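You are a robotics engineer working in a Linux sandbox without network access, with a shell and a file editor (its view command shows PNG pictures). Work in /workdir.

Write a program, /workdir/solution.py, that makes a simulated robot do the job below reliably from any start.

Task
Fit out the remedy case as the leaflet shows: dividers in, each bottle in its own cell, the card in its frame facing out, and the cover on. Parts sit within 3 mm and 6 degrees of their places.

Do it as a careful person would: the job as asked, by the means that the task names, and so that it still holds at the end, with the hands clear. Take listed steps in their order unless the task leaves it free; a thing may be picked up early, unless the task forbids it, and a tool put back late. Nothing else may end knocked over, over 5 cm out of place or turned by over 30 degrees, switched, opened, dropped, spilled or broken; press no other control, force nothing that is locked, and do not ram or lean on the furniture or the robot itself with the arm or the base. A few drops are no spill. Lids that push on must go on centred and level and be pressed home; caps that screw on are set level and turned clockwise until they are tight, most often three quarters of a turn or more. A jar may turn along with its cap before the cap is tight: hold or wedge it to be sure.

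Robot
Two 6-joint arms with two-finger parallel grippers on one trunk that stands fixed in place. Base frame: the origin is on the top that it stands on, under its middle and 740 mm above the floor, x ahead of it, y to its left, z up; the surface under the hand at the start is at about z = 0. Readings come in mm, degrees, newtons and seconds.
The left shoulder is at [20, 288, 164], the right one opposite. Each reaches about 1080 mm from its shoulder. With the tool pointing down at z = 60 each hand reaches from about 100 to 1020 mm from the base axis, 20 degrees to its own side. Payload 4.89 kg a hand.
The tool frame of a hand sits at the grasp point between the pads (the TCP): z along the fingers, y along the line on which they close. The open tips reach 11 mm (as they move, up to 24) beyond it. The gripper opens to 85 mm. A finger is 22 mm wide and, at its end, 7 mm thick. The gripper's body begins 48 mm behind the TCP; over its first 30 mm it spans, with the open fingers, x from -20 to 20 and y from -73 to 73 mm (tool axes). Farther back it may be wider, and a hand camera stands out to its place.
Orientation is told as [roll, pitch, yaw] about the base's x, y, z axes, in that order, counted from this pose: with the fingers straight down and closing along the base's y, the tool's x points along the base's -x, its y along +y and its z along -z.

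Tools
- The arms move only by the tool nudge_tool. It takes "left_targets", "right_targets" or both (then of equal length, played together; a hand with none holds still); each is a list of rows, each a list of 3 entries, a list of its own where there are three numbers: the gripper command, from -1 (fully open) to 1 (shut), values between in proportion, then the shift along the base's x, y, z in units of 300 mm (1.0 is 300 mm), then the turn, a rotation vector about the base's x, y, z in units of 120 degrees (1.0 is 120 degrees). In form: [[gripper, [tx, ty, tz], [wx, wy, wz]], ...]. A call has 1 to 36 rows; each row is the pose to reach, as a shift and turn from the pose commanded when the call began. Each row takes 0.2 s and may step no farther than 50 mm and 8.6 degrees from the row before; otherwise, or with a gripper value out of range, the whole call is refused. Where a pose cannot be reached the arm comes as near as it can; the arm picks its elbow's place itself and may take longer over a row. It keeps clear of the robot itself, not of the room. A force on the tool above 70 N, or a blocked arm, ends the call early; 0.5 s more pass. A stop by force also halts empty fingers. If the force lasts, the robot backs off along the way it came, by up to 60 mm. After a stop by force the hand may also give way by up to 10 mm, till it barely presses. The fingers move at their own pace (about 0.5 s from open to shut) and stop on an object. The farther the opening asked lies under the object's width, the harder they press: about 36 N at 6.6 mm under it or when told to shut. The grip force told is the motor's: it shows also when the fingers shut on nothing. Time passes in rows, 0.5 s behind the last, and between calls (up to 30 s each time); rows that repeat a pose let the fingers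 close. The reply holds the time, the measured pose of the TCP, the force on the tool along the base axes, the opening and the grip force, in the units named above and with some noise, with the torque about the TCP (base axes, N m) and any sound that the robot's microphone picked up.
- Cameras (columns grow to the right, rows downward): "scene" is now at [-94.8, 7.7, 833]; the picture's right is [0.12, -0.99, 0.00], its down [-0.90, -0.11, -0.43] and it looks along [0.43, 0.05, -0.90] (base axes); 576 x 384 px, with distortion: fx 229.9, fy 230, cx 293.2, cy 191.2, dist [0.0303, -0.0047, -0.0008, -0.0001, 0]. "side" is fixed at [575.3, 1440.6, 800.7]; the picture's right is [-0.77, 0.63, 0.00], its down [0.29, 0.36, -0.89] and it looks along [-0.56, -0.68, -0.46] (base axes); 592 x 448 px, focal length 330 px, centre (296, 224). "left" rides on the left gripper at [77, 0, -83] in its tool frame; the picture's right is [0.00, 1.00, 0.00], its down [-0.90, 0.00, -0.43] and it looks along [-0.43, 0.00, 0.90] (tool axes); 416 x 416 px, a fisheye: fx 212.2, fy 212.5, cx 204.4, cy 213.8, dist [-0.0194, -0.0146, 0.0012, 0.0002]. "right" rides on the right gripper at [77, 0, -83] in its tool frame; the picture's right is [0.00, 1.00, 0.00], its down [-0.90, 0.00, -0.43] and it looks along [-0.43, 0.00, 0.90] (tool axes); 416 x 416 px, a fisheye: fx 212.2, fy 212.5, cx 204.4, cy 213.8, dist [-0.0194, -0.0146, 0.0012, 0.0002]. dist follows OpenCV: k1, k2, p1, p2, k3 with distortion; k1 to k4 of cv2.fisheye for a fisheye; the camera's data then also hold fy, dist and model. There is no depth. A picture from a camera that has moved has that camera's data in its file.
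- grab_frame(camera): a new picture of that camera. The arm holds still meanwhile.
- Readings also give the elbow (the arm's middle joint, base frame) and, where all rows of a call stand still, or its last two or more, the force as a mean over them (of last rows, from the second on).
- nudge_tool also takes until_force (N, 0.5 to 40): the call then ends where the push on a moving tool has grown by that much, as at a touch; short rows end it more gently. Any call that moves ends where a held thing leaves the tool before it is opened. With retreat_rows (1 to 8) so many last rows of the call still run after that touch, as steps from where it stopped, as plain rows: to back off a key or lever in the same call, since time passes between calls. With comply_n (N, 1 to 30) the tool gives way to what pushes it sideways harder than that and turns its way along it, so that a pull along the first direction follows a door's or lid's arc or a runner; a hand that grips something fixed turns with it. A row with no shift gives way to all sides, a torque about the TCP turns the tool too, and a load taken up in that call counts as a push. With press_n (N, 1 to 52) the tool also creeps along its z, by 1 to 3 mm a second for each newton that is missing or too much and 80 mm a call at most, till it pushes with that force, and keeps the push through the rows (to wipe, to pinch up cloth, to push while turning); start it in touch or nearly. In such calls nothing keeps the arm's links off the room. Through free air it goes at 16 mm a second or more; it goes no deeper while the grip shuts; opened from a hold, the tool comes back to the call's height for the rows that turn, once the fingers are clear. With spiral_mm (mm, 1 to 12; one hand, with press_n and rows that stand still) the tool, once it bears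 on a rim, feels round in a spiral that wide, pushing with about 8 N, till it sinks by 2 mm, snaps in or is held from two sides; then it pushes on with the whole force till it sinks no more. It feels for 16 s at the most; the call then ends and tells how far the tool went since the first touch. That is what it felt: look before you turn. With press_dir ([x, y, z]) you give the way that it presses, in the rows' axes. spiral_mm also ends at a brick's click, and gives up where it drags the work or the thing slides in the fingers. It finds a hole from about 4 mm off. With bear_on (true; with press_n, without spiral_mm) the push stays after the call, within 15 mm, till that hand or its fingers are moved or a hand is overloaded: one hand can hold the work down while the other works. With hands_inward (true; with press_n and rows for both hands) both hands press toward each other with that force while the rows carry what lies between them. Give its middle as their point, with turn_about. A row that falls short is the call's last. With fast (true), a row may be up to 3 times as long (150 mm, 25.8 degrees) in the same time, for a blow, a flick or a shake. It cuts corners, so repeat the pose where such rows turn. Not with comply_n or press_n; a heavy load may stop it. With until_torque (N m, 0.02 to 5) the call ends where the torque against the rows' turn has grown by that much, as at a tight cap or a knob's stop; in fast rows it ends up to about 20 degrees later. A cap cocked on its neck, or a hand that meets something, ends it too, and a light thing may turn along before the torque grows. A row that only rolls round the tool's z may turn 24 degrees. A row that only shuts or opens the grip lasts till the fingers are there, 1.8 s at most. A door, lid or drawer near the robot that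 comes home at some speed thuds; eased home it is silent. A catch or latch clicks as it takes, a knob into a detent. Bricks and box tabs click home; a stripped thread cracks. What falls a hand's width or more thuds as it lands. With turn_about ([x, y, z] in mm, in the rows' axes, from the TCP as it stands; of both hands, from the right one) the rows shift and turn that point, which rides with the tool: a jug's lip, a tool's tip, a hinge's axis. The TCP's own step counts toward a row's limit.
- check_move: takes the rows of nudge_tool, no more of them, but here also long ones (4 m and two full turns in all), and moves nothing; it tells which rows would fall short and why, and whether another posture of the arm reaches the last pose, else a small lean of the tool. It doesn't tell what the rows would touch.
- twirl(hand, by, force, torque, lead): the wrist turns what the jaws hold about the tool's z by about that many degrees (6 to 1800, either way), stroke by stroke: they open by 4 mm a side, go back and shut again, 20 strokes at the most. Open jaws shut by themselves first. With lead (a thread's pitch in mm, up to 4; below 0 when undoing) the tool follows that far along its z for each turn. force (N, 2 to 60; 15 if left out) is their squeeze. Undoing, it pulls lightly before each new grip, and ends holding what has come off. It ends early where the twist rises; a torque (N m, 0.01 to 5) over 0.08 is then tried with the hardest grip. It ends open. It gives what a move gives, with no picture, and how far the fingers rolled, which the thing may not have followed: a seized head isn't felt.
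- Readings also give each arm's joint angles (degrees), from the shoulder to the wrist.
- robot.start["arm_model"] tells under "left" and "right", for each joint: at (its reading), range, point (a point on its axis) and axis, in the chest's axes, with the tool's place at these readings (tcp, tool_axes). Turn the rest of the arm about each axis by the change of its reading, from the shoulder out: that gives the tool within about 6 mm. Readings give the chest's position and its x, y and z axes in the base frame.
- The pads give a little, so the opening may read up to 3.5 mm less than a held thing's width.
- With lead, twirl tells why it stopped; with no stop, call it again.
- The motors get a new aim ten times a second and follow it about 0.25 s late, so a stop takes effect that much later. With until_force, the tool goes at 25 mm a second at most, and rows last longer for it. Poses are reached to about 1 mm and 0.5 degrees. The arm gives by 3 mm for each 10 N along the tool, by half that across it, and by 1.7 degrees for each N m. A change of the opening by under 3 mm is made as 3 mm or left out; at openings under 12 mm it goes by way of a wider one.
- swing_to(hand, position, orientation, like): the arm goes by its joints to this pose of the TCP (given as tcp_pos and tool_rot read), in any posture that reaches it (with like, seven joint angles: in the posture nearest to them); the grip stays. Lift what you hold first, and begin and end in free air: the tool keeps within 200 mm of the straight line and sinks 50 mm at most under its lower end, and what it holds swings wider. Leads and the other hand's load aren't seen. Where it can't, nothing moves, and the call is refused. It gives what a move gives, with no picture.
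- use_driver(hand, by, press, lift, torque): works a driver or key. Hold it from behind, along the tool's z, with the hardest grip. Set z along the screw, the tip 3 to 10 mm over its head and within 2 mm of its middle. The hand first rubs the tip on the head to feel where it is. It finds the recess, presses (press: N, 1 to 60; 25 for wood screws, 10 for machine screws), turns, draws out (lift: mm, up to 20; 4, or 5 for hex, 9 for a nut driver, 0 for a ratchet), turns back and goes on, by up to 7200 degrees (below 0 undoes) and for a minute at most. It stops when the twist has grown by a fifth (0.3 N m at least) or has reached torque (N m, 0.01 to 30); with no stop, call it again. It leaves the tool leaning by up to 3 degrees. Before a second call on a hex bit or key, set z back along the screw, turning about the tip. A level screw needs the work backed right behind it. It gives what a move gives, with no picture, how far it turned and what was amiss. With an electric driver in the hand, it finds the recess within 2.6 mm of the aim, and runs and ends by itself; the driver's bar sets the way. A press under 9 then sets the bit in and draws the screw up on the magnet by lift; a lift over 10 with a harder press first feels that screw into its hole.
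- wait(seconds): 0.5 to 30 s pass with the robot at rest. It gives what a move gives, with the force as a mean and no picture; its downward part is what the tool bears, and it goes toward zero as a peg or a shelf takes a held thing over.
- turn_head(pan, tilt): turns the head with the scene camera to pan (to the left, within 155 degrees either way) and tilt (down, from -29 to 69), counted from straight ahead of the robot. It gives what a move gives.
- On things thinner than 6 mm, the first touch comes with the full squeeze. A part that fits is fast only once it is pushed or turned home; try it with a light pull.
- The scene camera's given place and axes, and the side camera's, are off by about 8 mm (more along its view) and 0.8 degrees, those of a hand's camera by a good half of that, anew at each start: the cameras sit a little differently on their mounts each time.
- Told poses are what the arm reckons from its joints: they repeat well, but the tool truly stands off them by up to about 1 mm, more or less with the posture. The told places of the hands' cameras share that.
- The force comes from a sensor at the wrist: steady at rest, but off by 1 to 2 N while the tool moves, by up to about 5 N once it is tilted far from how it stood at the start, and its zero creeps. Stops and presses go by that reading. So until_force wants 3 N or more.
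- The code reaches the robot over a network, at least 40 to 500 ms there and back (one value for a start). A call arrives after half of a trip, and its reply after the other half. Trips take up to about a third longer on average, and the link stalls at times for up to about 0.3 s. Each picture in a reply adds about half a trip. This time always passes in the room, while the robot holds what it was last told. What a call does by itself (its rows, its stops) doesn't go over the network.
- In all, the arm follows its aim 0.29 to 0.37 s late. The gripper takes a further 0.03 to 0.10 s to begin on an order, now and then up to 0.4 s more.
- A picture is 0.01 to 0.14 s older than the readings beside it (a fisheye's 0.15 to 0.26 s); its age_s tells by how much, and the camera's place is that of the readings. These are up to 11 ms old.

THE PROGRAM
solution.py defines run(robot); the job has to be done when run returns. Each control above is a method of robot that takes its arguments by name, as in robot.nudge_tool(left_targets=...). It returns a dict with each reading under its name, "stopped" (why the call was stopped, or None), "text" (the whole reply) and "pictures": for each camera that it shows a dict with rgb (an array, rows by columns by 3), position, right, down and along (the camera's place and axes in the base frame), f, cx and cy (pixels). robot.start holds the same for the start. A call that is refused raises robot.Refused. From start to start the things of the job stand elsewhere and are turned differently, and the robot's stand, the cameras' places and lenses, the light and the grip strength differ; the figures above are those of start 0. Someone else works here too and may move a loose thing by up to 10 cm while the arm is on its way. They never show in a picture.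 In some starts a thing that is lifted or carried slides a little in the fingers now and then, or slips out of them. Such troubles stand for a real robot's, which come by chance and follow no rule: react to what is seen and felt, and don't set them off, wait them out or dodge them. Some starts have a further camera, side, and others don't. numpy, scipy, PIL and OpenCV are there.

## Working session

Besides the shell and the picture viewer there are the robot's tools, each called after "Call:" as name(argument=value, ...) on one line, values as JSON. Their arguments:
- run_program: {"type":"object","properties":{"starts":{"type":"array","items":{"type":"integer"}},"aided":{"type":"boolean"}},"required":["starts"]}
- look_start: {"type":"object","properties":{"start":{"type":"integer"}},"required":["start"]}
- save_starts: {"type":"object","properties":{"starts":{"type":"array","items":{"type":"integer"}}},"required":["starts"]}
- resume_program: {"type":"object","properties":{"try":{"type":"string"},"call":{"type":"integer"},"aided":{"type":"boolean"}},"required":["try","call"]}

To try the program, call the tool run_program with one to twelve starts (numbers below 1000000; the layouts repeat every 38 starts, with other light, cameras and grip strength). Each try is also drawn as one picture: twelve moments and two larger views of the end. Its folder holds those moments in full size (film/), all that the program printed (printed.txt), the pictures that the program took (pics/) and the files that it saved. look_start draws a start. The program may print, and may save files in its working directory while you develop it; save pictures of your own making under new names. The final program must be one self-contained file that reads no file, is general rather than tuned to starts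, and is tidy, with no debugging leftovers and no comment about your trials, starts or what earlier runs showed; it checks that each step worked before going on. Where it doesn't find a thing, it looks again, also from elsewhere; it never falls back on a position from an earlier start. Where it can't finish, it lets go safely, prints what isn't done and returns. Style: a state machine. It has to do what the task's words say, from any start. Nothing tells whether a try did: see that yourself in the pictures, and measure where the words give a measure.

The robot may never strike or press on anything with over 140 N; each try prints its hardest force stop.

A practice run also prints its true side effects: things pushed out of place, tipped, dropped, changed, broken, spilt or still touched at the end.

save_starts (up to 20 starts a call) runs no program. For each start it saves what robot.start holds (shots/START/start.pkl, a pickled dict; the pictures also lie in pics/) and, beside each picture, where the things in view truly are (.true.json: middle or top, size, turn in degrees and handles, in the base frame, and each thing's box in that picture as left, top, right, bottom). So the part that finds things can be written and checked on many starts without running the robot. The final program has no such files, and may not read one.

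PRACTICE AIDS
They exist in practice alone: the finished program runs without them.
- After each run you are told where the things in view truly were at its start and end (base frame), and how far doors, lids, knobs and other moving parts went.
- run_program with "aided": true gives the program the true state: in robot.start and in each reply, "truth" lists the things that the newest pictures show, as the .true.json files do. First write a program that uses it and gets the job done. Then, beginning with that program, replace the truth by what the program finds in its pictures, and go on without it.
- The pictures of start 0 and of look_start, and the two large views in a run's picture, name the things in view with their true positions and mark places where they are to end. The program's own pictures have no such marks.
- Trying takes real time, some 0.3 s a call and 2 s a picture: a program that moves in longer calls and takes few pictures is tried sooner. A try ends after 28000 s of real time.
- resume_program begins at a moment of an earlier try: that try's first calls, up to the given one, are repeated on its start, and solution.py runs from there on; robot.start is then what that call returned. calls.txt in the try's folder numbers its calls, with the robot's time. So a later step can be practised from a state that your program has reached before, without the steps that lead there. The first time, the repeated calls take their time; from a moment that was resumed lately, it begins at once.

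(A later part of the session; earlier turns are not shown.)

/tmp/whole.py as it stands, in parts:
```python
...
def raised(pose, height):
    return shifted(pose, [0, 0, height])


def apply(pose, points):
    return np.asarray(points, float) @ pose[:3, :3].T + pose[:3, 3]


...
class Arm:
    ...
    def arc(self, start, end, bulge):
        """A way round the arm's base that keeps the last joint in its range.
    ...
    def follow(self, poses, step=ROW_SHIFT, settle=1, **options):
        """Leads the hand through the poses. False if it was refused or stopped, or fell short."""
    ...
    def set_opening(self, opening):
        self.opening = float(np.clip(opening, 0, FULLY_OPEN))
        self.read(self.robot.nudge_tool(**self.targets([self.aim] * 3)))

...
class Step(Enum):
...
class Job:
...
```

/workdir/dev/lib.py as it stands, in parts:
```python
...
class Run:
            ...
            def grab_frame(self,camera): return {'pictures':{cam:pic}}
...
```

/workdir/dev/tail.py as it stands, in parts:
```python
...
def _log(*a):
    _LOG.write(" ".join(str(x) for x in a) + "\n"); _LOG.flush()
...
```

```bash
cd /workdir; cat dev/drop7.py; echo ------; cat dev/build.py; echo ------; cat dev/tail.py; echo -----; cat dev/stop2.py; ls runs | tail -30
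```

```text
# test hook: lets some bottles fall over the case, to practise the recovery
_DROP = {"yellow dropper bottle", "green spray bottle"}
_hover = Job.hover
def _dropping_hover(self):
    ok = _hover(self)
    if not ok or self.part.name not in _DROP: return ok
    _DROP.discard(self.part.name); arm = self.arm
    rng = np.random.default_rng(int(abs(self.scene.case[0, 3]) * 10) + len(_DROP))
    for _ in range(10):
        pose = shifted(arm.aim, [*rng.uniform(-35, 35, 2), 0])
        if self.is_passable(arm, pose, self.hold) and arm.can_follow([pose]): arm.follow([pose]); break
    arm.set_opening(self.part.width + 16); arm.follow([raised(arm.aim, 30)]); arm.set_opening(0)
    _log("     DROPPED", self.part.name, [(t["name"][:6], np.round(apply(inv(self.scene.case), t["centre"])).tolist(), t["tilt"]) for t in arm.robot.grab_frame(camera=arm.name)["truth"] if t["tilt"] > 2])
    return False
Job.hover = _dropping_hover
------
"""build.py clean | dev [stop=NAME] [resume=RUN:CALL] [code=...]"""
import glob,sys,pickle
src=''.join(open(f).read() for f in sorted(glob.glob('/workdir/src/[a-y]_*.py')))
if sys.argv[1]!='clean':
    opts=''
    for a in sys.argv[2:]:
        k,v=a.split('=',1)
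        if k=='stop': opts+=f'STOP_AFTER = {v!r}\n'
        if k=='code': opts+=open(v).read()+'\n'
        if k=='resume':
            run,call=v.split(':'); rec,states=pickle.load(open(f'/workdir/runs/{run}/rec.pkl','rb'))
            st=[s for s in states if s[0]==int(call)][-1]; print('resume at',st[:2])
            opts+=f'RESUME = {st!r}\nRESUME_START = { {k:v for k,v in rec[0][2].items() if k in ("arm_model","chest position","chest axes")}!r}\n'
    src+=open('/workdir/dev/tail.py').read().replace('#OPTIONS',opts)
open('/workdir/solution.py','w').write(src)
compile(src,'solution.py','exec')
------


# ======================================================== development only
import pickle, sys, time, traceback, warnings
warnings.filterwarnings("ignore", "Gimbal")
_LOG = open("log.txt", "w")
_REC = []
def _log(*a):
    _LOG.write(" ".join(str(x) for x in a) + "\n"); _LOG.flush()
def _six(T):
    if T is None: return None
    return np.round(np.r_[T[:3, 3], Rotation.from_matrix(T[:3, :3]).as_euler("xyz", degrees=True)], 1).tolist()
class _Spy:
    def __init__(s, robot):
        s.r, s.start, s.Refused, s.n, s.job, s.truth = robot, robot.start, robot.Refused, 0, None, {}
        _REC.append(("start", {}, {k: v for k, v in robot.start.items() if k != "pictures"}))
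    def __getattr__(s, name):
        def call(**kw):
            s.n += 1
            try:
                reply = getattr(s.r, name)(**kw)
            except s.r.Refused as e:
                _log("  #%d %s REFUSED %s" % (s.n, name, e)); _REC.append((name, kw, None)); raise
            lean = {k: v for k, v in reply.items() if k != "pictures"}
            if reply.get("pictures"):
                lean["pictures"] = {c: {k: v for k, v in p.items() if k != "rgb"} for c, p in reply["pictures"].items()}
                for c, p in reply["pictures"].items():
                    cv2.imwrite("p%04d.png" % s.n, np.ascontiguousarray(p["rgb"][..., ::-1]))
            _REC.append((name, kw, lean))
            h = "left" if "left_targets" in kw else "right"
            if name == "nudge_tool":
                extra = {k: v for k, v in kw.items() if "targets" not in k}
                _log("  #%d %.0fs %s rows %d %s pos %s rot %s F %s T %s w %s %s" % (s.n, reply["time_s"], h[0], len(kw[h + "_targets"]), extra or "", reply[h + "_tcp_pos"], reply[h + "_tool_rot"],
                     reply[h + "_contact_force"], reply[h + "_wrist_torque"], reply[h + "_grip_width"], ("STOP " + reply["stopped"]) if reply["stopped"] else ""),
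                     *["%s=%s" % (k, v) for k, v in reply.items() if "sound" in k or "heard" in k or "micro" in k])
            elif name == "check_move":
                if any("short" in k for k in reply): _log("  #%d check fails: %s" % (s.n, reply["text"][:300].replace("\n", " ")))
            else:
                _log("  #%d %s" % (s.n, name))
            if name == "grab_frame" and "truth" in reply and s.job and s.job.holding:
                a = s.job.arm; near = min(reply["truth"], key=lambda t: norm(apply(a.pose, [0, 0, -30]) - t["centre"]))
                if norm(apply(inv(a.pose), near["centre"])[:2]) < 25: _log("     held", near["name"][:14], np.round(apply(inv(a.pose), near["centre"]), 1).tolist(), "tilt", near["tilt"])
            if "truth" in reply:
                for i, t in enumerate(reply["truth"]):
                    if "divider" in t["name"]: continue
                    old = s.truth.get(t["name"])
                    own = s.job and s.job.holding and norm(s.job.arm.pose[:2, 3] - t["centre"][:2]) < 40 and t["centre"][2] > 30 and "case" not in t["name"]
                    if old and not own and norm(np.subtract(old["centre"], t["centre"])) > 1.8:
                        _log("     TRUTH %s %s yaw %s -> %s yaw %s tilt %s" % (t["name"], old["centre"], old["yaw"], t["centre"], t["yaw"], t["tilt"]))
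                    s.truth[t["name"]] = t
            return reply
        return call
_fit_model = fit_model
def fit_model(views, models, pose, *a, **k):
    fit = _fit_model(views, models, pose, *a, **k)
    f = sys._getframe(1)
    while f.f_code.co_name in ("<listcomp>", "best_fit", "fit_case", "<genexpr>"): f = f.f_back
    _log("     fit %s q %.2f n %d at %s moved %s" % (f.f_code.co_name, fit.quality, fit.count, _six(fit.pose), _six(inv(pose) @ fit.pose)))
    return fit
def _trace(name):
    inner = getattr(Job, name)
    def outer(self):
        t = time.process_time()
        _log("%s %s" % (name.upper(), self.part.name if self.part and name != "choose" else ""))
        _STATES.append((self.arm.robot.n, name, pickle.dumps(_state(self))))
        step = inner(self)
        if time.process_time() - t > 6: _log("     cpu %.1f" % (time.process_time() - t))
        if name == "check" and STOP_AFTER and self.part.name == STOP_AFTER: return Step.DONE
        return step
    setattr(Job, name, outer)
_STATES = []
def _state(job):
    sc = job.scene
    return dict(parts=[{k: v for k, v in vars(p).items() if k not in ("looks", "body", "boxes")} for p in sc.parts],
                scene={k: v for k, v in vars(sc).items() if k not in ("parts", "card", "cover", "bottles")},
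                arms=[{k: v for k, v in vars(a).items() if k != "robot"} for a in job.arms], arm=job.arms.index(job.arm),
                part=sc.parts.index(job.part) if job.part else None,
                job={k: v for k, v in vars(job).items() if k not in ("arms", "arm", "scene", "part")})
def _restore(job, st):
    for p, d in zip(job.scene.parts, st["parts"]): vars(p).update({k: v for k, v in d.items() if k in ("pose", "fitted", "tries", "in_rack", "origin") or k not in vars(p)})
    vars(job.scene).update(st["scene"])
    for a, d in zip(job.arms, st["arms"]): vars(a).update(d)
    job.arm = job.arms[st["arm"]]; job.part = job.scene.parts[st["part"]] if st["part"] is not None else None
    vars(job).update(st["job"])
for _s in Step:
    if _s is not Step.DONE: _trace(_s.name.lower())
STOP_AFTER = None
RESUME = None
#OPTIONS
def run(robot):
    t0 = time.time(); job = None
    if RESUME:
        n, name, blob = RESUME
        robot.start.update({k: v for k, v in RESUME_START.items() if k not in robot.start})
    spy = _Spy(robot)
    try:
        job = spy.job = Job(spy)
        if RESUME:
            spy.n = n; _restore(job, pickle.loads(blob)); step = Step[name.upper()]
            while step is not Step.DONE: step = getattr(job, step.name.lower())()
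        else:
            job.run()
    except Exception:
        _log(traceback.format_exc()); print(traceback.format_exc()[-600:])
    pickle.dump((_REC, _STATES), open("rec.pkl", "wb"))
    print("calls", spy.n, "real %.0f cpu %.0f" % (time.time() - t0, time.process_time()), "tries", "".join(str(min(p.tries, 9)) for p in job.scene.parts))
-----
_choose = Job.choose
def _limited(self):
    return Step.DONE if self.part and self.part.tries > 6 else _choose(self)
Job.choose = _limited
036_start98
036_start99
037_start95
038_start100
038_start101
038_start102
038_start103
038_start104
038_start105
038_start106
038_start107
038_start108
038_start109
038_start110
038_start111
039_start1000
039_start1001
039_start1002
039_start1003
039_start1004
039_start1005
039_start1006
039_start1007
039_start1008
039_start1009
039_start1010
039_start1011
040_start1002
041_start1002
042_start107
```

```bash
cd /workdir; cat dev/lib.py; echo -----; cat dev/log.py; echo ----; cat dev/sumry.py; echo ----; cat dev/slips.py
```

```text
import glob,pickle,sys,time,json,os
import numpy as np
np.set_printoptions(precision=2,suppress=True,linewidth=200)
_src=''.join(open(f).read() for f in sorted(glob.glob('/workdir/src/[a-y]_*.py')))
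open('/tmp/whole.py','w').write(_src); sys.path.insert(0,'/tmp')
from whole import *
from PIL import Image
def load(f): return pickle.load(open(f,'rb'))
def save(im,f): Image.fromarray(np.ascontiguousarray(np.clip(im,0,255).astype(np.uint8))).save(f)
def tile(ims,cols):
    ims=[i if i.ndim==3 else np.dstack([i]*3) for i in ims]
    h=max(i.shape[0] for i in ims); w=max(i.shape[1] for i in ims)
    M=np.zeros((h*((len(ims)+cols-1)//cols),w*cols,3),np.uint8)
    for j,i in enumerate(ims): M[(j//cols)*h:(j//cols)*h+i.shape[0],(j%cols)*w:(j%cols)*w+i.shape[1]]=np.clip(i,0,255)
    return M
def campose(d):
    c=np.eye(4); u,_,vt=np.linalg.svd(np.array([d['right'],d['down'],d['along']],float).T); c[:3,:3]=u@vt; c[:3,3]=d['position']; return c
def dataview(s,n,mount=None):
    m=load(f'/workdir/runs/008_start{s}/meta.pkl'); d=load(f'/workdir/runs/008_start{s}/{n}.pkl')
    h,(p,R),o=m['reads'][n]; tool=np.eye(4); tool[:3,:3]=R@np.diag([-1.,1,-1]); tool[:3,3]=p
    bias=np.mean([np.array(load(f'/workdir/runs/008_start{s}/{k}.pkl')['position'])-r[1][0]-r[1][1]@[77,0,-82.6] for k,r in m['reads'].items() if r[0]==h],0)
    c=shifted(campose(d),-bias)
    return View(d,c if mount is None else c@mount,[(finger_screen(o),tool)],np.mean([np.median(load(f'/workdir/runs/008_start{s}/{n[0]}_s{i}.pkl')['rgb'][40:220,90:326].reshape(-1,3),0) for i in (0,1)],0))
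def truth(s): return load(f'/workdir/runs/008_start{s}/meta.pkl')['truth']
def truecase(s):
    t=truth(s)[0]; return frame(*t['centre'][:2],0,t['yaw'])@frame(0,4)
def xyy(T): return np.array([T[0,3],T[1,3],yaw_of(T)])
def six(T): return np.r_[T[:3,3],Rotation.from_matrix(T[:3,:3]).as_rotvec(degrees=True)]
def overlay(v,solid,pose,k=4,size=None,pad=14):
    pts,found,n,st=match_edges(v,solid,pose,2)
    im=cv2.resize(v.rgb,None,fx=k,fy=k,interpolation=cv2.INTER_CUBIC); im=np.clip(im*(200/np.percentile(im,99)),0,255).astype(np.uint8)
    px=v.project(apply(pose,pts))
    for p,q,s in zip(px,found,st):
        ok=s>0.03 and norm(p-q)<1
        cv2.circle(im,tuple(np.round((p+0.5)*k-0.5).astype(int)),1,(0,255,255) if ok else (255,0,255),-1)
    c=v.project(pose[None,:3,3]) if not len(px) else px
    a=np.maximum((c.min(0)-pad)*k,0).astype(int); b=((c.max(0)+pad)*k).astype(int)
    return np.rot90(im[a[1]:b[1],a[0]:b[0]],2)
STARTS=[1,3,5,14,16,20,22,23,24,35]
import whole
class Run:
    """a recorded dev run"""
    def __init__(s,name):
        s.dir=f'/workdir/runs/{name}'; s.rec,s.states=load(s.dir+'/rec.pkl')
    def state(s,n): return pickle.loads([x for x in s.states if x[0]<n][-1][2])
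    def after(s,n): return pickle.loads([x for x in s.states if x[0]>=n][0][2])
    def rgb(s,n): return cv2.imread(s.dir+'/p%04d.png'%n)[...,::-1]
    def job(s,n,after=False):
        """the job as at the state in which call n was made, with the arms' readings of then"""
        class R: start=s.rec[0][2]; Refused=Exception
        job=Job(R()); st=s.after(n) if after else s.state(n)
        for p,d in zip(job.scene.parts,st['parts']): vars(p).update({k:v for k,v in d.items() if k in ('pose','fitted','tries','in_rack','origin')})
        vars(job.scene).update(st['scene'])
        for a,d in zip(job.arms,st['arms']): vars(a).update(d)
        job.arm=job.arms[st['arm']]; job.part=job.scene.parts[st['part']] if st['part'] is not None else None
        vars(job).update(st['job'])
        last=[r for r in s.rec[:n+1] if r[2] and 'left_tcp_pos' in r[2]][-1][2]
        for a in job.arms: a.read(last); a.aim=a.pose
        return job
    def view(s,n,job=None):
        job=job or s.job(n); cam=s.rec[n][1]['camera']; arm=job.arms[cam=='right']
        if arm.table_colour is None:
            st=s.after(n)['arms'][cam=='right']; arm.table_colour,arm.mount,arm.camera_offsets=st['table_colour'],st['mount'],st['camera_offsets']
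        pic=dict(s.rec[n][2]['pictures'][cam],rgb=s.rgb(n))
        class R:
            def grab_frame(self,camera): return {'pictures':{cam:pic}}
        arm.robot=R(); return arm.look()
    def truth(s,n): return [r for r in s.rec[:n+1] if r[2] and 'truth' in r[2]][-1][2]['truth']
def big(rgb,k=2): return np.rot90(cv2.resize(np.ascontiguousarray(rgb),None,fx=k,fy=k,interpolation=cv2.INTER_CUBIC),2)
def joined(first,second,n):
    """a resumed run with the calls of the run that it came from"""
    a,b=Run(first),Run(second); b.rec=a.rec[:n+1]+b.rec[1:]; return b
-----
"""log.py RUN [from] [to] [regex]: a run's log without repeats"""
import sys,re
lines=open(f'/workdir/runs/{sys.argv[1]}/log.txt').read().split('\n')
a=int(sys.argv[2]) if len(sys.argv)>2 else 0; b=int(sys.argv[3]) if len(sys.argv)>3 else 10**6
pat=sys.argv[4] if len(sys.argv)>4 else '.'
n=0; fails=0
for l in lines:
    m=re.match(r'\s+#(\d+)',l)
    if m: n=int(m.group(1))
    if not a<=n<=b or not re.search(pat,l): continue
    if 'check fails' in l:
        fails+=1
        if fails>2: continue
        l=l[:170]
    elif fails>2: print('  (%d failed checks)'%fails); fails=0
    else: fails=0
    if 'grab_frame' in l and pat=='.': l=l.split()[0]+' pic'
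    print(re.sub(r'\.0\b','',l.replace(', ',',').replace("{'until_force': ","uf").strip())[:230])
----
"""sumry.py RUN...: one line a part"""
import sys,re
for run in sys.argv[1:]:
    print('==',run); cur=None; out=[]
    n=0
    for l in open(f'/workdir/runs/{run}/log.txt'):
        m=re.match(r'\s+#(\d+)',l)
        if m: n=int(m.group(1))
        m=re.match(r'([A-Z_]+) ?(.*)',l)
        if m and m.group(1)!='CHOOSE':
            if m.group(2)!=cur: cur=m.group(2); out.append('\n%s #%d:'%(''.join(w[:3] for w in cur.split()[:3] if w!='bottle'),n))
            out.append(' '+m.group(1)[:2])
        elif 'STOP' in l: out.append('(%s)'%re.search(r'pos \[[^,]*,[^,]*, ([^\]]*)\]',l).group(1))
        elif 'TRUTH' in l and 'case' not in l:
            m=re.search(r'TRUTH (\w+).*?\[(.*?)\].*?\[(.*?)\].*tilt (.*)',l); a,b=eval(m.group(2)),eval(m.group(3))
            if a[2]<53 and b[2]<53: out.append(' <%s %d,%d t%s>'%(m.group(1),b[0]-a[0],b[1]-a[1],m.group(4)))
        elif 'Error' in l or 'REFUSED' in l: out.append(' !'+l.strip()[:100])
    print(''.join(out).strip())
----
import glob,pickle,os,sys,re
for d in sorted(glob.glob('/workdir/runs/0[2-9]*')):
    f=d+'/log.txt'
    if not os.path.exists(f): continue
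    L=open(f).read().split('\n'); state=None; 
    for i,l in enumerate(L):
        if re.match(r'^[A-Z_]+ ',l):
            if l.startswith('RECOVER'):
                prev=(['#0 pos [0]']+[x for x in L[:i] if ' rows ' in x])[-1]
                m=re.search(r'#(\d+).*pos (\[.*?\])',prev)
                nxt=[x.split()[0][:2] for x in L[i+1:] if re.match(r'^[A-Z_]+ ',x) and not x.startswith('CHOOSE')][:10]
                out=open(d+'/printed.txt').read().split('\n')[0][:40] if os.path.exists(d+'/printed.txt') else ''
                print(os.path.basename(d),state,m.group(1),m.group(2),' '.join(nxt),'|',out)
            state=l
```

```bash
cd /workdir; python3 dev/slips.py | tail -70; cat runs/039_start1003/printed.txt | head; ls runs/039_start1003 runs/039_start1003/film
```

```text
026_start23 CARRY yellow dropper bottle 223 [443.1, -61.1, 224.4] SE AP SE AP GR CA IN RE CH AP | Not done: card, cover
026_start23 CARRY green dropper bottle 313 [513.0, -16.0, 152.0] SE AP GR CA IN RE CH AP GR CA | Not done: card, cover
026_start23 CARRY red spray bottle 411 [373.3, -90.8, 227.3] SE AP SE AP GR CA IN RE CH AP | Not done: card, cover
026_start23 CARRY green pill bottle 521 [162.6, 184.4, 218.9] SE AP GR SE AP GR CA IN RE CH | Not done: card, cover
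026_start24 CARRY yellow dropper bottle 220 [205.4, 131.7, 225.0] SE AP GR SE AP GR CA IN RE CH | The case is fitted out.
026_start24 CARRY red spray bottle 369 [110.3, -113.1, 226.4] SE AP GR SE AP GR CA IN RE CH | The case is fitted out.
026_start24 CARRY green pill bottle 481 [588.1, -315.2, 218.1] SE AP GR CA IN RE CH AP GR CA | The case is fitted out.
026_start30 CARRY yellow dropper bottle 206 [313.7, 32.4, 224.8] SE AP GR CA IN RE CH AP GR CA | The case is fitted out.
026_start30 CARRY red spray bottle 336 [270.5, -229.1, 227.3] SE AP GR SE AP GR SE AP GR CA | The case is fitted out.
026_start30 CARRY green pill bottle 466 [345.9, -123.3, 218.9] SE AP SE AP GR CA IN RE CH AP | The case is fitted out.
026_start36 CARRY long divider 1 57 [211.7, 166.3, 167.8] SE AP GR CA IN RE CH AP GR CA | Not done: yellow dropper bottle, red spr
026_start36 CARRY yellow dropper bottle 263 [224.5, -265.0, 226.6] SE AP SE AP GR CA IN RE CH AP | Not done: yellow dropper bottle, red spr
026_start36 CARRY red spray bottle 430 [286.3, -219.3, 226.9] SE AP SE AP GR CA IN RE CH AP | Not done: yellow dropper bottle, red spr
026_start36 CARRY green pill bottle 537 [287.3, -469.8, 218.1] SE AP GR CA IN RE CH AP GR CA | Not done: yellow dropper bottle, red spr
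029_start20 CARRY long divider 2 90 [363.0, 394.2, 122.3] SE AP GR CA IN RE CH AP GR CA | The case is fitted out.
029_start3 CARRY short divider 2 140 [283.4, 421.2, 108.1] SE AP GR CA RE SE AP GR CA RE | The case is fitted out.
029_start3 CARRY short divider 2 182 [282.8, 416.8, 104.2] SE AP GR CA RE SE AP GR CA IN | The case is fitted out.
029_start3 CARRY short divider 2 224 [282.0, 418.0, 101.1] SE AP GR CA IN RE CH AP GR CA | The case is fitted out.
029_start3 CARRY red dropper bottle 319 [390.7, 42.9, 178.6] SE AP GR CA IN RE CH AP GR CA | The case is fitted out.
030_start48 CARRY blue spray bottle 343 [524.8, -131.6, 157.7] SE AP GR CA IN RE CH AP GR CA | The case is fitted out.
030_start55 INSERT long divider 1 74 [305.0, 137.2, 65.6] SE AP SE AP SE AP SE AP SE AP | Not done: long divider 1, long divider 2
030_start58 CARRY red dropper bottle 205 [462.8, -78.3, 155.5] SE AP GR CA IN RE CH AP GR CA | The case is fitted out.
031_start50 CARRY blue pill bottle 322 [126.0, 108.7, 136.0] SE AP GR CA IN RE CH AP GR CA | The case is fitted out.
031_start50 CARRY green pill bottle 378 [452.0, -167.4, 167.4] SE AP GR SE AP GR SE AP GR CA | The case is fitted out.
032_start39 CARRY yellow dropper bottle 206 [322.0, 221.6, 245.7] SE AP GR AP GR AP GR AP GR AP | Not done: yellow dropper bottle, blue dr
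032_start40 CARRY yellow dropper bottle 223 [326.1, 157.3, 245.0] SE AP SE AP GR AP GR AP GR AP | Not done: yellow dropper bottle, blue dr
032_start41 CARRY long divider 2 90 [355.8, 417.8, 153.1] SE AP GR CA IN RE CH AP GR CA | Not done: yellow dropper bottle, green s
032_start41 CARRY yellow dropper bottle 262 [231.1, 124.0, 245.6] SE AP SE AP GR CA IN RE CH AP | Not done: yellow dropper bottle, green s
032_start41 CARRY green spray bottle 374 [235.9, 220.9, 247.0] SE AP SE AP SE AP SE AP SE AP | Not done: yellow dropper bottle, green s
032_start43 CARRY long divider 1 57 [511.9, 255.0, 111.5] SE AP GR CA IN RE CH AP GR CA | Not done: yellow dropper bottle, blue dr
032_start43 CARRY yellow dropper bottle 253 [191.2, 83.7, 244.9] SE AP GR AP GR AP GR AP GR AP | Not done: yellow dropper bottle, blue dr
032_start52 CARRY yellow dropper bottle 211 [239.3, 249.9, 244.7] SE AP GR SE AP GR SE AP GR CA | Not done: green spray bottle, blue pill 
032_start52 CARRY green spray bottle 345 [165.3, 231.8, 246.1] SE AP SE AP GR CA IN RE CH AP | Not done: green spray bottle, blue pill 
032_start52 CARRY blue spray bottle 457 [292.4, 200.6, 246.0] SE AP SE AP SE AP AP GR SE AP | Not done: green spray bottle, blue pill 
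032_start54 CARRY yellow dropper bottle 206 [202.5, 24.1, 245.0] CH SE AP GR SE AP SE AP SE AP | Not done: yellow dropper bottle, card, c
032_start54 CARRY green spray bottle 487 [265.3, 10.2, 246.9] SE AP SE AP GR CA IN RE CH AP | Not done: yellow dropper bottle, card, c
032_start54 CARRY blue spray bottle 598 [139.0, 120.1, 247.1] SE AP GR SE AP GR SE AP GR CA | Not done: yellow dropper bottle, card, c
032_start54 CARRY green pill bottle 713 [236.7, 132.0, 238.8] SE AP GR SE AP GR SE AP GR CA | Not done: yellow dropper bottle, card, c
033_start39 CARRY yellow dropper bottle 211 [324.5, 205.9, 244.6] SE AP SE AP GR CA IN RE CH AP | Not done: yellow dropper bottle, yellow 
033_start39 CARRY green spray bottle 324 [240.6, 243.5, 246.7] SE AP GR SE AP GR SE AP GR CA | Not done: yellow dropper bottle, yellow 
033_start40 CARRY short divider 1 112 [280.3, 360.0, 112.1] SE AP GR CA IN RE CH AP GR CA | calls 583 real 1506 cpu 194 tries 113114
033_start40 CARRY red dropper bottle 302 [125.5, -241.3, 158.0] SE AP GR CA IN RE CH AP GR CA | calls 583 real 1506 cpu 194 tries 113114
033_start40 CARRY yellow dropper bottle 377 [362.6, 200.4, 244.2] SE AP GR SE AP GR SE AP GR SE | calls 583 real 1506 cpu 194 tries 113114
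033_start40 CARRY green spray bottle 545 [315.7, 222.6, 246.9] CH AP GR CA IN RE CH AP GR CA | calls 583 real 1506 cpu 194 tries 113114
033_start41 CARRY yellow dropper bottle 217 [237.5, 180.9, 245.1] SE AP GR SE AP GR SE AP GR CA | calls 429 real 1201 cpu 127 tries 111111
033_start41 CARRY green spray bottle 351 [280.2, 201.7, 247.1] SE AP SE AP GR CA IN RE CH | calls 429 real 1201 cpu 127 tries 111111
033_start43 CARRY yellow dropper bottle 208 [185.4, 36.8, 245.6] SE AP GR CA IN RE CH AP GR CA | calls 387 real 1151 cpu 135 tries 111111
033_start43 CARRY green spray bottle 306 [209.7, 18.3, 247.7] SE AP GR SE AP GR CA IN RE CH | calls 387 real 1151 cpu 135 tries 111111
033_start52 CARRY yellow dropper bottle 211 [178.5, 241.6, 244.2] SE AP SE AP GR CA IN SE SE AP | Not done: yellow dropper bottle, blue dr
033_start54 CARRY yellow dropper bottle 206 [206.2, 47.4, 244.5] SE AP GR SE AP GR CA IN RE CH | calls 398 real 1045 cpu 123 tries 111111
033_start54 CARRY green spray bottle 322 [225.6, 30.6, 247.4] SE AP SE AP GR CA IN RE CH | calls 398 real 1045 cpu 123 tries 111111
034_start69 CARRY green pill bottle 338 [165.0, -167.8, 153.7] SE AP GR CA IN RE CH AP GR CA | The case is fitted out.
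034_start71 CARRY red pill bottle 371 [502.5, -350.6, 161.5] SE AP GR CA IN RE CH IN AP GR | The case is fitted out.
034_start75 CARRY cover 518 [490.1, -44.0, 207.5] SE AP GR CA IN SE SE AP GR CA | The case is fitted out.
035_start79 CARRY green pill bottle 346 [323.6, -40.1, 193.2] SE AP GR SE AP GR CA IN RE CH | The case is fitted out.
035_start79 CARRY cover 615 [454.0, 181.2, 179.1] SE AP GR CA IN RE CH FI | The case is fitted out.
035_start80 CARRY short divider 3 157 [246.7, 252.0, 128.5] SE AP GR CA IN RE CH AP GR CA | The case is fitted out.
035_start81 CARRY card 411 [337.9, 309.2, 118.5] SE AP GR CA IN RE CH AP GR CA | The case is fitted out.
036_start88 CARRY long divider 1 57 [432.6, 368.8, 119.8] SE AP GR CA IN CA IN RE CH AP | The case is fitted out.
036_start89 CARRY green pill bottle 363 [203.4, -87.0, 168.0] SE AP GR SE RE SE AP GR SE AP | The case is fitted out.
036_start89 SET_ASIDE green pill bottle 402 [160.6, -13.0, 112.0] SE AP GR SE AP GR SE AP GR CA | The case is fitted out.
036_start90 CARRY red pill bottle 371 [349.4, -52.7, 157.0] SE AP GR CA IN RE CH IN AP GR | The case is fitted out.
037_start95 CARRY long divider 2 114 [257.6, 95.2, 119.8] CH AP GR CA IN RE CH AP GR CA | calls 263 real 649 cpu 23 tries 13212000
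038_start100 CARRY green spray bottle 274 [163.3, -49.6, 155.1] SE AP GR CA IN RE CH AP GR CA | The case is fitted out.
038_start100 CARRY red spray bottle 347 [110.0, -113.8, 154.9] SE AP GR CA IN RE CH AP GR CA | The case is fitted out.
038_start100 CARRY blue pill bottle 420 [83.1, -195.3, 144.3] SE AP GR CA IN RE CH AP GR CA | The case is fitted out.
038_start103 CARRY yellow spray bottle 289 [60.5, -82.2, 169.0] SE AP GR CA IN RE CH AP GR CA | The case is fitted out.
038_start104 CARRY short divider 1 115 [321.0, 295.1, 135.6] SE AP GR CA IN RE CH AP GR CA | Not done: blue pill bottle, green pill b
038_start104 CARRY blue pill bottle 390 [269.0, 110.8, 208.5] CH SE AP SE AP SE AP SE AP SE | Not done: blue pill bottle, green pill b
038_start107 CARRY long divider 2 86 [299.0, 357.1, 136.0] SE AP SE AP GR AP SE AP GR AP | Not done: long divider 2, short divider 
The case is fitted out.
runs/039_start1003:
calls.txt
film
film.png
pics
printed.txt
solution.py

runs/039_start1003/film:
00_0s.png
01_25s.png
02_72s.png
03_125s.png
04_183s.png
05_229s.png
06_323s.png
07_409s.png
08_567s.png
09_701s.png
10_914s.png
11_996s.png
```

```bash
cd /workdir; cat > dev/drop8.py <<'EOF'
# test hook: lets one divider fall on its way, to practise the recovery
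_S = {}
_hover = Job.hover
def _dropping_hover(self):
    if not _S:
        rng = np.random.default_rng(int(abs(self.arms[0].robot.start["left_tcp_pos"][0]) * 10))
        _S.update(name=str(rng.choice(["long divider 1", "long divider 2", "short divider 1"])), share=float(rng.choice([0.3, 0.55, 0.8, 1.0])), done=False)
    if _S["done"] or self.part.name != _S["name"]: return _hover(self)
    _S["done"] = True; arm = self.arm
    start = arm.aim
    if not _hover(self): return False
    way = arm.arc(arm.aim, start, 0)
    k = int(round((1 - _S["share"]) * len(way)))
    if k: arm.follow(way[:k])
    arm.set_opening(self.part.width + 16); arm.follow([raised(arm.aim, 30)]); arm.set_opening(0)
    _log("     DROPPED", _S, [(t["name"][:6], np.round(apply(inv(self.scene.case), t["centre"])).tolist(), t["tilt"]) for t in arm.robot.grab_frame(camera=arm.name)["truth"] if t["tilt"] > 2])
    print(_S)
    return False
Job.hover = _dropping_hover
_choose = Job.choose
def _limited(self):
    if self.part and (self.part.tries > 6 or self.part.fitted and _S.get("name") == self.part.name): return Step.DONE
    return _choose(self)
Job.choose = _limited
EOF
python3 dev/build.py dev code=dev/drop8.py
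```

```text
(no output)
```

Call:
run_program(starts=[112,113,114,115,116,117,118,119], aided=true)

```text
start 112: the program ran to its end; ended at 337 s after 137 calls; force stops 0; side effects: none; picture: runs/043_start112/film.png
truly, at the start (base frame, mm): walnut remedy case middle [218.0, -63.0, 24.0], turned -94.0 degrees; long divider middle [178.0, 175.0, 22.0], turned -93.0 degrees; long divider middle [213.0, 173.0, 22.0], turned -93.0 degrees; short divider middle [70.0, 182.0, 22.0], turned -93.0 degrees; short divider middle [106.0, 180.0, 22.0], turned -93.0 degrees; short divider middle [142.0, 178.0, 22.0], turned -93.0 degrees; yarrow dropper bottle middle [16.0, -221.0, 52.0], turned -72.0 degrees; arnica dropper bottle middle [221.0, -266.0, 52.0], turned 53.0 degrees; valerian dropper bottle middle [93.0, -16.0, 52.0], turned 151.0 degrees; nettle dropper bottle middle [150.0, -311.0, 52.0], turned 38.0 degrees; sage spray bottle middle [54.0, -84.0, 47.0], turned -79.0 degrees; chamomile spray bottle middle [124.0, -212.0, 47.0], turned 29.0 degrees; hawthorn spray bottle middle [285.0, -220.0, 47.0], turned -95.0 degrees; juniper spray bottle middle [429.0, -191.0, 47.0], turned -89.0 degrees; skullcap pill bottle middle [402.0, -353.0, 35.0], turned 89.0 degrees; fennel pill bottle middle [287.0, -470.0, 35.0], turned 5.0 degrees
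truly, at the end (base frame, mm): walnut remedy case middle [217.0, -64.0, 24.0], turned -94.0 degrees; long divider middle [177.0, 175.0, 22.0], turned -93.0 degrees; long divider middle [242.0, -65.0, 24.0], turned -94.0 degrees; short divider middle [69.0, 182.0, 22.0], turned -93.0 degrees; short divider middle [105.0, 180.0, 22.0], turned -93.0 degrees; short divider middle [141.0, 178.0, 22.0], turned -93.0 degrees; yarrow dropper bottle middle [16.0, -221.0, 52.0], turned -72.0 degrees; arnica dropper bottle middle [221.0, -266.0, 52.0], turned 53.0 degrees; valerian dropper bottle middle [93.0, -16.0, 52.0], turned 151.0 degrees; nettle dropper bottle middle [150.0, -311.0, 52.0], turned 38.0 degrees; sage spray bottle middle [54.0, -84.0, 47.0], turned -79.0 degrees; chamomile spray bottle middle [124.0, -212.0, 47.0], turned 29.0 degrees; hawthorn spray bottle middle [285.0, -220.0, 47.0], turned -95.0 degrees; juniper spray bottle middle [429.0, -191.0, 47.0], turned -89.0 degrees; skullcap pill bottle middle [402.0, -353.0, 35.0], turned 89.0 degrees; fennel pill bottle middle [287.0, -470.0, 35.0], turned 5.0 degrees
calls 137 real 930 cpu 94 tries 4000000000000000000

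start 113: the program ran to its end; ended at 353 s after 157 calls; force stops 0; side effects: none; picture: runs/043_start113/film.png
truly, at the start (base frame, mm): walnut remedy case middle [300.0, -3.0, 24.0], turned -94.0 degrees; long divider middle [358.0, 230.0, 22.0], turned -63.0 degrees; long divider middle [390.0, 246.0, 22.0], turned -63.0 degrees; short divider middle [262.0, 180.0, 22.0], turned -63.0 degrees; short divider middle [294.0, 197.0, 22.0], turned -63.0 degrees; short divider middle [326.0, 213.0, 22.0], turned -63.0 degrees; yarrow dropper bottle middle [151.0, 29.0, 52.0], turned -71.0 degrees; arnica dropper bottle middle [92.0, -10.0, 52.0], turned 85.0 degrees; valerian dropper bottle middle [53.0, -222.0, 52.0], turned -176.0 degrees; nettle dropper bottle middle [184.0, -220.0, 52.0], turned 137.0 degrees; sage spray bottle middle [193.0, -334.0, 47.0], turned 25.0 degrees; chamomile spray bottle middle [435.0, -296.0, 47.0], turned -161.0 degrees; hawthorn spray bottle middle [415.0, -223.0, 47.0], turned 75.0 degrees; juniper spray bottle middle [298.0, -359.0, 47.0], turned 39.0 degrees; skullcap pill bottle middle [370.0, -361.0, 35.0], turned -175.0 degrees; fennel pill bottle middle [503.0, -189.0, 35.0], turned -90.0 degrees
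truly, at the end (base frame, mm): walnut remedy case middle [293.0, -8.0, 24.0], turned -95.0 degrees; long divider middle [275.0, -7.0, 24.0], turned -95.0 degrees; long divider middle [319.0, -10.0, 24.0], turned -95.0 degrees; short divider middle [260.0, 180.0, 22.0], turned -63.0 degrees; short divider middle [292.0, 196.0, 22.0], turned -63.0 degrees; short divider middle [296.0, -9.0, 24.0], turned -5.0 degrees; yarrow dropper bottle middle [151.0, 29.0, 52.0], turned -71.0 degrees; arnica dropper bottle middle [92.0, -10.0, 52.0], turned 85.0 degrees; valerian dropper bottle middle [53.0, -222.0, 52.0], turned -176.0 degrees; nettle dropper bottle middle [184.0, -220.0, 52.0], turned 137.0 degrees; sage spray bottle middle [193.0, -334.0, 47.0], turned 25.0 degrees; chamomile spray bottle middle [435.0, -296.0, 47.0], turned -161.0 degrees; hawthorn spray bottle middle [415.0, -223.0, 47.0], turned 75.0 degrees; juniper spray bottle middle [298.0, -359.0, 47.0], turned 39.0 degrees; skullcap pill bottle middle [370.0, -361.0, 35.0], turned -175.0 degrees; fennel pill bottle middle [503.0, -189.0, 35.0], turned -90.0 degrees
{'name': 'short divider 1', 'share': 1.0, 'done': True}
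calls 157 real 1072 cpu 83 tries 1120000000000000000

start 114: the program ran to its end; ended at 195 s after 99 calls; force stops 0; side effects: none; picture: runs/043_start114/film.png
truly, at the start (base frame, mm): walnut remedy case middle [257.0, 46.0, 24.0], turned -86.0 degrees; long divider middle [299.0, 280.0, 22.0], turned -90.0 degrees; long divider middle [335.0, 280.0, 22.0], turned -90.0 degrees; short divider middle [191.0, 279.0, 22.0], turned -90.0 degrees; short divider middle [227.0, 279.0, 22.0], turned -90.0 degrees; short divider middle [263.0, 280.0, 22.0], turned -90.0 degrees; yarrow dropper bottle middle [176.0, -314.0, 52.0], turned 82.0 degrees; arnica dropper bottle middle [269.0, -102.0, 52.0], turned -89.0 degrees; valerian dropper bottle middle [247.0, -320.0, 52.0], turned 103.0 degrees; nettle dropper bottle middle [476.0, -310.0, 52.0], turned 32.0 degrees; sage spray bottle middle [351.0, -317.0, 47.0], turned 90.0 degrees; chamomile spray bottle middle [106.0, 67.0, 47.0], turned 80.0 degrees; hawthorn spray bottle middle [109.0, -131.0, 47.0], turned 107.0 degrees; juniper spray bottle middle [392.0, -110.0, 47.0], turned -91.0 degrees; skullcap pill bottle middle [335.0, -108.0, 35.0], turned 81.0 degrees; fennel pill bottle middle [96.0, -238.0, 35.0], turned -179.0 degrees
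truly, at the end (base frame, mm): walnut remedy case middle [257.0, 47.0, 24.0], turned -85.0 degrees; long divider middle [297.0, 280.0, 22.0], turned -89.0 degrees; long divider middle [282.0, 49.0, 24.0], turned 95.0 degrees; short divider middle [189.0, 279.0, 22.0], turned -89.0 degrees; short divider middle [225.0, 279.0, 22.0], turned -89.0 degrees; short divider middle [261.0, 280.0, 22.0], turned -89.0 degrees; yarrow dropper bottle middle [176.0, -314.0, 52.0], turned 82.0 degrees; arnica dropper bottle middle [269.0, -102.0, 52.0], turned -89.0 degrees; valerian dropper bottle middle [247.0, -320.0, 52.0], turned 103.0 degrees; nettle dropper bottle middle [476.0, -310.0, 52.0], turned 32.0 degrees; sage spray bottle middle [351.0, -317.0, 47.0], turned 90.0 degrees; chamomile spray bottle middle [106.0, 67.0, 47.0], turned 80.0 degrees; hawthorn spray bottle middle [109.0, -131.0, 47.0], turned 107.0 degrees; juniper spray bottle middle [392.0, -110.0, 47.0], turned -91.0 degrees; skullcap pill bottle middle [335.0, -108.0, 35.0], turned 81.0 degrees; fennel pill bottle middle [96.0, -238.0, 35.0], turned -179.0 degrees
{'name': 'long divider 1', 'share': 1.0, 'done': True}
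calls 99 real 621 cpu 76 tries 2000000000000000000

start 115: the program ran to its end; ended at 420 s after 196 calls; force stops 0; side effects: none; picture: runs/043_start115/film.png
truly, at the start (base frame, mm): walnut remedy case middle [262.0, 201.0, 24.0], turned -90.0 degrees; long divider middle [375.0, 415.0, 22.0], turned -104.0 degrees; long divider middle [410.0, 406.0, 22.0], turned -104.0 degrees; short divider middle [270.0, 441.0, 22.0], turned -104.0 degrees; short divider middle [305.0, 432.0, 22.0], turned -104.0 degrees; short divider middle [340.0, 424.0, 22.0], turned -104.0 degrees; yarrow dropper bottle middle [241.0, 51.0, 52.0], turned 78.0 degrees; arnica dropper bottle middle [80.0, 145.0, 52.0], turned 28.0 degrees; valerian dropper bottle middle [368.0, -35.0, 52.0], turned -110.0 degrees; nettle dropper bottle middle [303.0, -154.0, 52.0], turned 2.0 degrees; sage spray bottle middle [128.0, 23.0, 47.0], turned -147.0 degrees; chamomile spray bottle middle [86.0, -119.0, 47.0], turned -13.0 degrees; hawthorn spray bottle middle [96.0, -40.0, 47.0], turned 51.0 degrees; juniper spray bottle middle [247.0, -45.0, 47.0], turned 115.0 degrees; skullcap pill bottle middle [140.0, 263.0, 35.0], turned -158.0 degrees; fennel pill bottle middle [24.0, 227.0, 35.0], turned 62.0 degrees
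truly, at the end (base frame, mm): walnut remedy case middle [262.0, 201.0, 24.0], turned -90.0 degrees; long divider middle [377.0, 424.0, 22.0], turned -103.0 degrees; long divider middle [336.0, 323.0, 2.0], turned 161.0 degrees; short divider middle [270.0, 441.0, 22.0], turned -104.0 degrees; short divider middle [307.0, 433.0, 22.0], turned -104.0 degrees; short divider middle [340.0, 424.0, 22.0], turned -104.0 degrees; yarrow dropper bottle middle [241.0, 51.0, 52.0], turned 78.0 degrees; arnica dropper bottle middle [80.0, 145.0, 52.0], turned 28.0 degrees; valerian dropper bottle middle [368.0, -35.0, 52.0], turned -110.0 degrees; nettle dropper bottle middle [303.0, -154.0, 52.0], turned 2.0 degrees; sage spray bottle middle [128.0, 23.0, 47.0], turned -147.0 degrees; chamomile spray bottle middle [86.0, -119.0, 47.0], turned -13.0 degrees; hawthorn spray bottle middle [96.0, -40.0, 47.0], turned 51.0 degrees; juniper spray bottle middle [247.0, -45.0, 47.0], turned 115.0 degrees; skullcap pill bottle middle [140.0, 263.0, 35.0], turned -158.0 degrees; fennel pill bottle middle [24.0, 227.0, 35.0], turned 62.0 degrees
{'name': 'long divider 1', 'share': 0.55, 'done': True}
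calls 196 real 1195 cpu 243 tries 7000000000000000000

start 116: the program ran to its end; ended at 264 s after 128 calls; force stops 0; side effects: none; picture: runs/043_start116/film.png
truly, at the start (base frame, mm): walnut remedy case middle [310.0, 159.0, 24.0], turned -87.0 degrees; long divider middle [317.0, 377.0, 22.0], turned -75.0 degrees; long divider middle [352.0, 386.0, 22.0], turned -75.0 degrees; short divider middle [213.0, 349.0, 22.0], turned -75.0 degrees; short divider middle [248.0, 359.0, 22.0], turned -75.0 degrees; short divider middle [282.0, 368.0, 22.0], turned -75.0 degrees; yarrow dropper bottle middle [121.0, -242.0, 52.0], turned -17.0 degrees; arnica dropper bottle middle [332.0, 4.0, 52.0], turned -177.0 degrees; valerian dropper bottle middle [407.0, -227.0, 52.0], turned -176.0 degrees; nettle dropper bottle middle [477.0, -197.0, 52.0], turned -34.0 degrees; sage spray bottle middle [366.0, -67.0, 47.0], turned -168.0 degrees; chamomile spray bottle middle [295.0, -123.0, 47.0], turned 154.0 degrees; hawthorn spray bottle middle [226.0, -22.0, 47.0], turned -7.0 degrees; juniper spray bottle middle [223.0, -133.0, 47.0], turned 120.0 degrees; skullcap pill bottle middle [139.0, -137.0, 35.0], turned -17.0 degrees; fennel pill bottle middle [165.0, 203.0, 35.0], turned -173.0 degrees
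truly, at the end (base frame, mm): walnut remedy case middle [309.0, 162.0, 24.0], turned -87.0 degrees; long divider middle [290.0, 162.0, 24.0], turned 93.0 degrees; long divider middle [334.0, 164.0, 24.0], turned 93.0 degrees; short divider middle [213.0, 349.0, 22.0], turned -75.0 degrees; short divider middle [248.0, 359.0, 22.0], turned -75.0 degrees; short divider middle [283.0, 368.0, 22.0], turned -75.0 degrees; yarrow dropper bottle middle [121.0, -242.0, 52.0], turned -17.0 degrees; arnica dropper bottle middle [332.0, 4.0, 52.0], turned -177.0 degrees; valerian dropper bottle middle [407.0, -227.0, 52.0], turned -176.0 degrees; nettle dropper bottle middle [477.0, -197.0, 52.0], turned -34.0 degrees; sage spray bottle middle [366.0, -67.0, 47.0], turned -168.0 degrees; chamomile spray bottle middle [295.0, -123.0, 47.0], turned 154.0 degrees; hawthorn spray bottle middle [226.0, -22.0, 47.0], turned -7.0 degrees; juniper spray bottle middle [223.0, -133.0, 47.0], turned 120.0 degrees; skullcap pill bottle middle [139.0, -137.0, 35.0], turned -17.0 degrees; fennel pill bottle middle [165.0, 203.0, 35.0], turned -173.0 degrees
{'name': 'long divider 2', 'share': 1.0, 'done': True}
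calls 128 real 844 cpu 82 tries 1200000000000000000

start 117: the program ran to its end; ended at 346 s after 181 calls; force stops 0; side effects: none; picture: runs/043_start117/film.png
truly, at the start (base frame, mm): walnut remedy case middle [191.0, 196.0, 24.0], turned -179.0 degrees; long divider middle [356.0, 410.0, 22.0], turned -93.0 degrees; long divider middle [392.0, 408.0, 22.0], turned -93.0 degrees; short divider middle [248.0, 416.0, 22.0], turned -93.0 degrees; short divider middle [284.0, 414.0, 22.0], turned -93.0 degrees; short divider middle [320.0, 412.0, 22.0], turned -93.0 degrees; yarrow dropper bottle middle [390.0, 43.0, 52.0], turned -15.0 degrees; arnica dropper bottle middle [322.0, -242.0, 52.0], turned -112.0 degrees; valerian dropper bottle middle [96.0, -134.0, 52.0], turned 21.0 degrees; nettle dropper bottle middle [462.0, -143.0, 52.0], turned 25.0 degrees; sage spray bottle middle [125.0, 44.0, 47.0], turned -117.0 degrees; chamomile spray bottle middle [314.0, 64.0, 47.0], turned 103.0 degrees; hawthorn spray bottle middle [328.0, -146.0, 47.0], turned -6.0 degrees; juniper spray bottle middle [477.0, 4.0, 47.0], turned -45.0 degrees; skullcap pill bottle middle [460.0, -76.0, 35.0], turned 125.0 degrees; fennel pill bottle middle [323.0, -40.0, 35.0], turned -127.0 degrees
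truly, at the end (base frame, mm): walnut remedy case middle [195.0, 196.0, 24.0], turned -179.0 degrees; long divider middle [195.0, 215.0, 24.0], turned -179.0 degrees; long divider middle [195.0, 171.0, 24.0], turned -179.0 degrees; short divider middle [238.0, 419.0, 22.0], turned -92.0 degrees; short divider middle [273.0, 418.0, 22.0], turned -92.0 degrees; short divider middle [310.0, 416.0, 22.0], turned -92.0 degrees; yarrow dropper bottle middle [390.0, 43.0, 52.0], turned -15.0 degrees; arnica dropper bottle middle [322.0, -242.0, 52.0], turned -112.0 degrees; valerian dropper bottle middle [96.0, -134.0, 52.0], turned 21.0 degrees; nettle dropper bottle middle [462.0, -143.0, 52.0], turned 25.0 degrees; sage spray bottle middle [125.0, 44.0, 47.0], turned -117.0 degrees; chamomile spray bottle middle [314.0, 64.0, 47.0], turned 103.0 degrees; hawthorn spray bottle middle [328.0, -146.0, 47.0], turned -6.0 degrees; juniper spray bottle middle [477.0, 4.0, 47.0], turned -45.0 degrees; skullcap pill bottle middle [460.0, -76.0, 35.0], turned 125.0 degrees; fennel pill bottle middle [323.0, -40.0, 35.0], turned -127.0 degrees
{'name': 'long divider 2', 'share': 0.3, 'done': True}
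calls 181 real 1098 cpu 104 tries 1300000000000000000

start 118: the program ran to its end; ended at 323 s after 157 calls; force stops 0; side effects: none; picture: runs/043_start118/film.png
truly, at the start (base frame, mm): walnut remedy case middle [317.0, 46.0, 24.0], turned -92.0 degrees; long divider middle [340.0, 315.0, 22.0], turned -57.0 degrees; long divider middle [370.0, 335.0, 22.0], turned -57.0 degrees; short divider middle [250.0, 256.0, 22.0], turned -57.0 degrees; short divider middle [280.0, 276.0, 22.0], turned -57.0 degrees; short divider middle [310.0, 295.0, 22.0], turned -57.0 degrees; yarrow dropper bottle middle [399.0, -119.0, 52.0], turned 15.0 degrees; arnica dropper bottle middle [132.0, 25.0, 52.0], turned -176.0 degrees; valerian dropper bottle middle [574.0, -195.0, 52.0], turned 152.0 degrees; nettle dropper bottle middle [289.0, -170.0, 52.0], turned 76.0 degrees; sage spray bottle middle [201.0, -107.0, 47.0], turned -47.0 degrees; chamomile spray bottle middle [492.0, 244.0, 47.0], turned -111.0 degrees; hawthorn spray bottle middle [414.0, -268.0, 47.0], turned 150.0 degrees; juniper spray bottle middle [339.0, -284.0, 47.0], turned -126.0 degrees; skullcap pill bottle middle [198.0, 27.0, 35.0], turned 111.0 degrees; fennel pill bottle middle [187.0, -332.0, 35.0], turned 93.0 degrees
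truly, at the end (base frame, mm): walnut remedy case middle [315.0, 43.0, 24.0], turned -92.0 degrees; long divider middle [296.0, 43.0, 24.0], turned -92.0 degrees; long divider middle [340.0, 42.0, 24.0], turned -92.0 degrees; short divider middle [250.0, 256.0, 22.0], turned -57.0 degrees; short divider middle [280.0, 275.0, 22.0], turned -57.0 degrees; short divider middle [319.0, 42.0, 24.0], turned -2.0 degrees; yarrow dropper bottle middle [399.0, -119.0, 52.0], turned 15.0 degrees; arnica dropper bottle middle [132.0, 25.0, 52.0], turned -176.0 degrees; valerian dropper bottle middle [574.0, -195.0, 52.0], turned 152.0 degrees; nettle dropper bottle middle [289.0, -170.0, 52.0], turned 76.0 degrees; sage spray bottle middle [201.0, -107.0, 47.0], turned -47.0 degrees; chamomile spray bottle middle [492.0, 244.0, 47.0], turned -111.0 degrees; hawthorn spray bottle middle [414.0, -268.0, 47.0], turned 150.0 degrees; juniper spray bottle middle [339.0, -284.0, 47.0], turned -126.0 degrees; skullcap pill bottle middle [198.0, 27.0, 35.0], turned 111.0 degrees; fennel pill bottle middle [187.0, -332.0, 35.0], turned 93.0 degrees
{'name': 'short divider 1', 'share': 1.0, 'done': True}
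calls 157 real 999 cpu 88 tries 1120000000000000000

start 119: the program ran to its end; ended at 665 s after 282 calls; force stops 0; side effects: none; picture: runs/043_start119/film.png
truly, at the start (base frame, mm): walnut remedy case middle [230.0, 67.0, 24.0], turned 76.0 degrees; long divider middle [476.0, 261.0, 22.0], turned -110.0 degrees; long divider middle [509.0, 249.0, 22.0], turned -110.0 degrees; short divider middle [374.0, 298.0, 22.0], turned -110.0 degrees; short divider middle [408.0, 285.0, 22.0], turned -110.0 degrees; short divider middle [442.0, 273.0, 22.0], turned -110.0 degrees; yarrow dropper bottle middle [485.0, -151.0, 52.0], turned 78.0 degrees; arnica dropper bottle middle [119.0, -88.0, 52.0], turned -101.0 degrees; valerian dropper bottle middle [245.0, -221.0, 52.0], turned -56.0 degrees; nettle dropper bottle middle [239.0, -110.0, 52.0], turned 104.0 degrees; sage spray bottle middle [378.0, -276.0, 47.0], turned -10.0 degrees; chamomile spray bottle middle [429.0, -141.0, 47.0], turned -79.0 degrees; hawthorn spray bottle middle [279.0, -302.0, 47.0], turned -89.0 degrees; juniper spray bottle middle [315.0, -80.0, 47.0], turned -4.0 degrees; skullcap pill bottle middle [380.0, -39.0, 35.0], turned -12.0 degrees; fennel pill bottle middle [318.0, -194.0, 35.0], turned 145.0 degrees
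truly, at the end (base frame, mm): walnut remedy case middle [230.0, 67.0, 24.0], turned 76.0 degrees; long divider middle [475.0, 261.0, 22.0], turned -110.0 degrees; long divider middle [429.0, 160.0, 16.0], turned -161.0 degrees; short divider middle [374.0, 298.0, 22.0], turned -110.0 degrees; short divider middle [408.0, 285.0, 22.0], turned -110.0 degrees; short divider middle [442.0, 273.0, 22.0], turned -110.0 degrees; yarrow dropper bottle middle [485.0, -151.0, 52.0], turned 78.0 degrees; arnica dropper bottle middle [119.0, -88.0, 52.0], turned -101.0 degrees; valerian dropper bottle middle [245.0, -221.0, 52.0], turned -56.0 degrees; nettle dropper bottle middle [239.0, -110.0, 52.0], turned 104.0 degrees; sage spray bottle middle [378.0, -276.0, 47.0], turned -10.0 degrees; chamomile spray bottle middle [429.0, -141.0, 47.0], turned -79.0 degrees; hawthorn spray bottle middle [279.0, -302.0, 47.0], turned -89.0 degrees; juniper spray bottle middle [315.0, -80.0, 47.0], turned -4.0 degrees; skullcap pill bottle middle [380.0, -39.0, 35.0], turned -12.0 degrees; fennel pill bottle middle [318.0, -194.0, 35.0], turned 145.0 degrees
{'name': 'long divider 1', 'share': 0.3, 'done': True}
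calls 282 real 1700 cpu 339 tries 7000000000000000000
```

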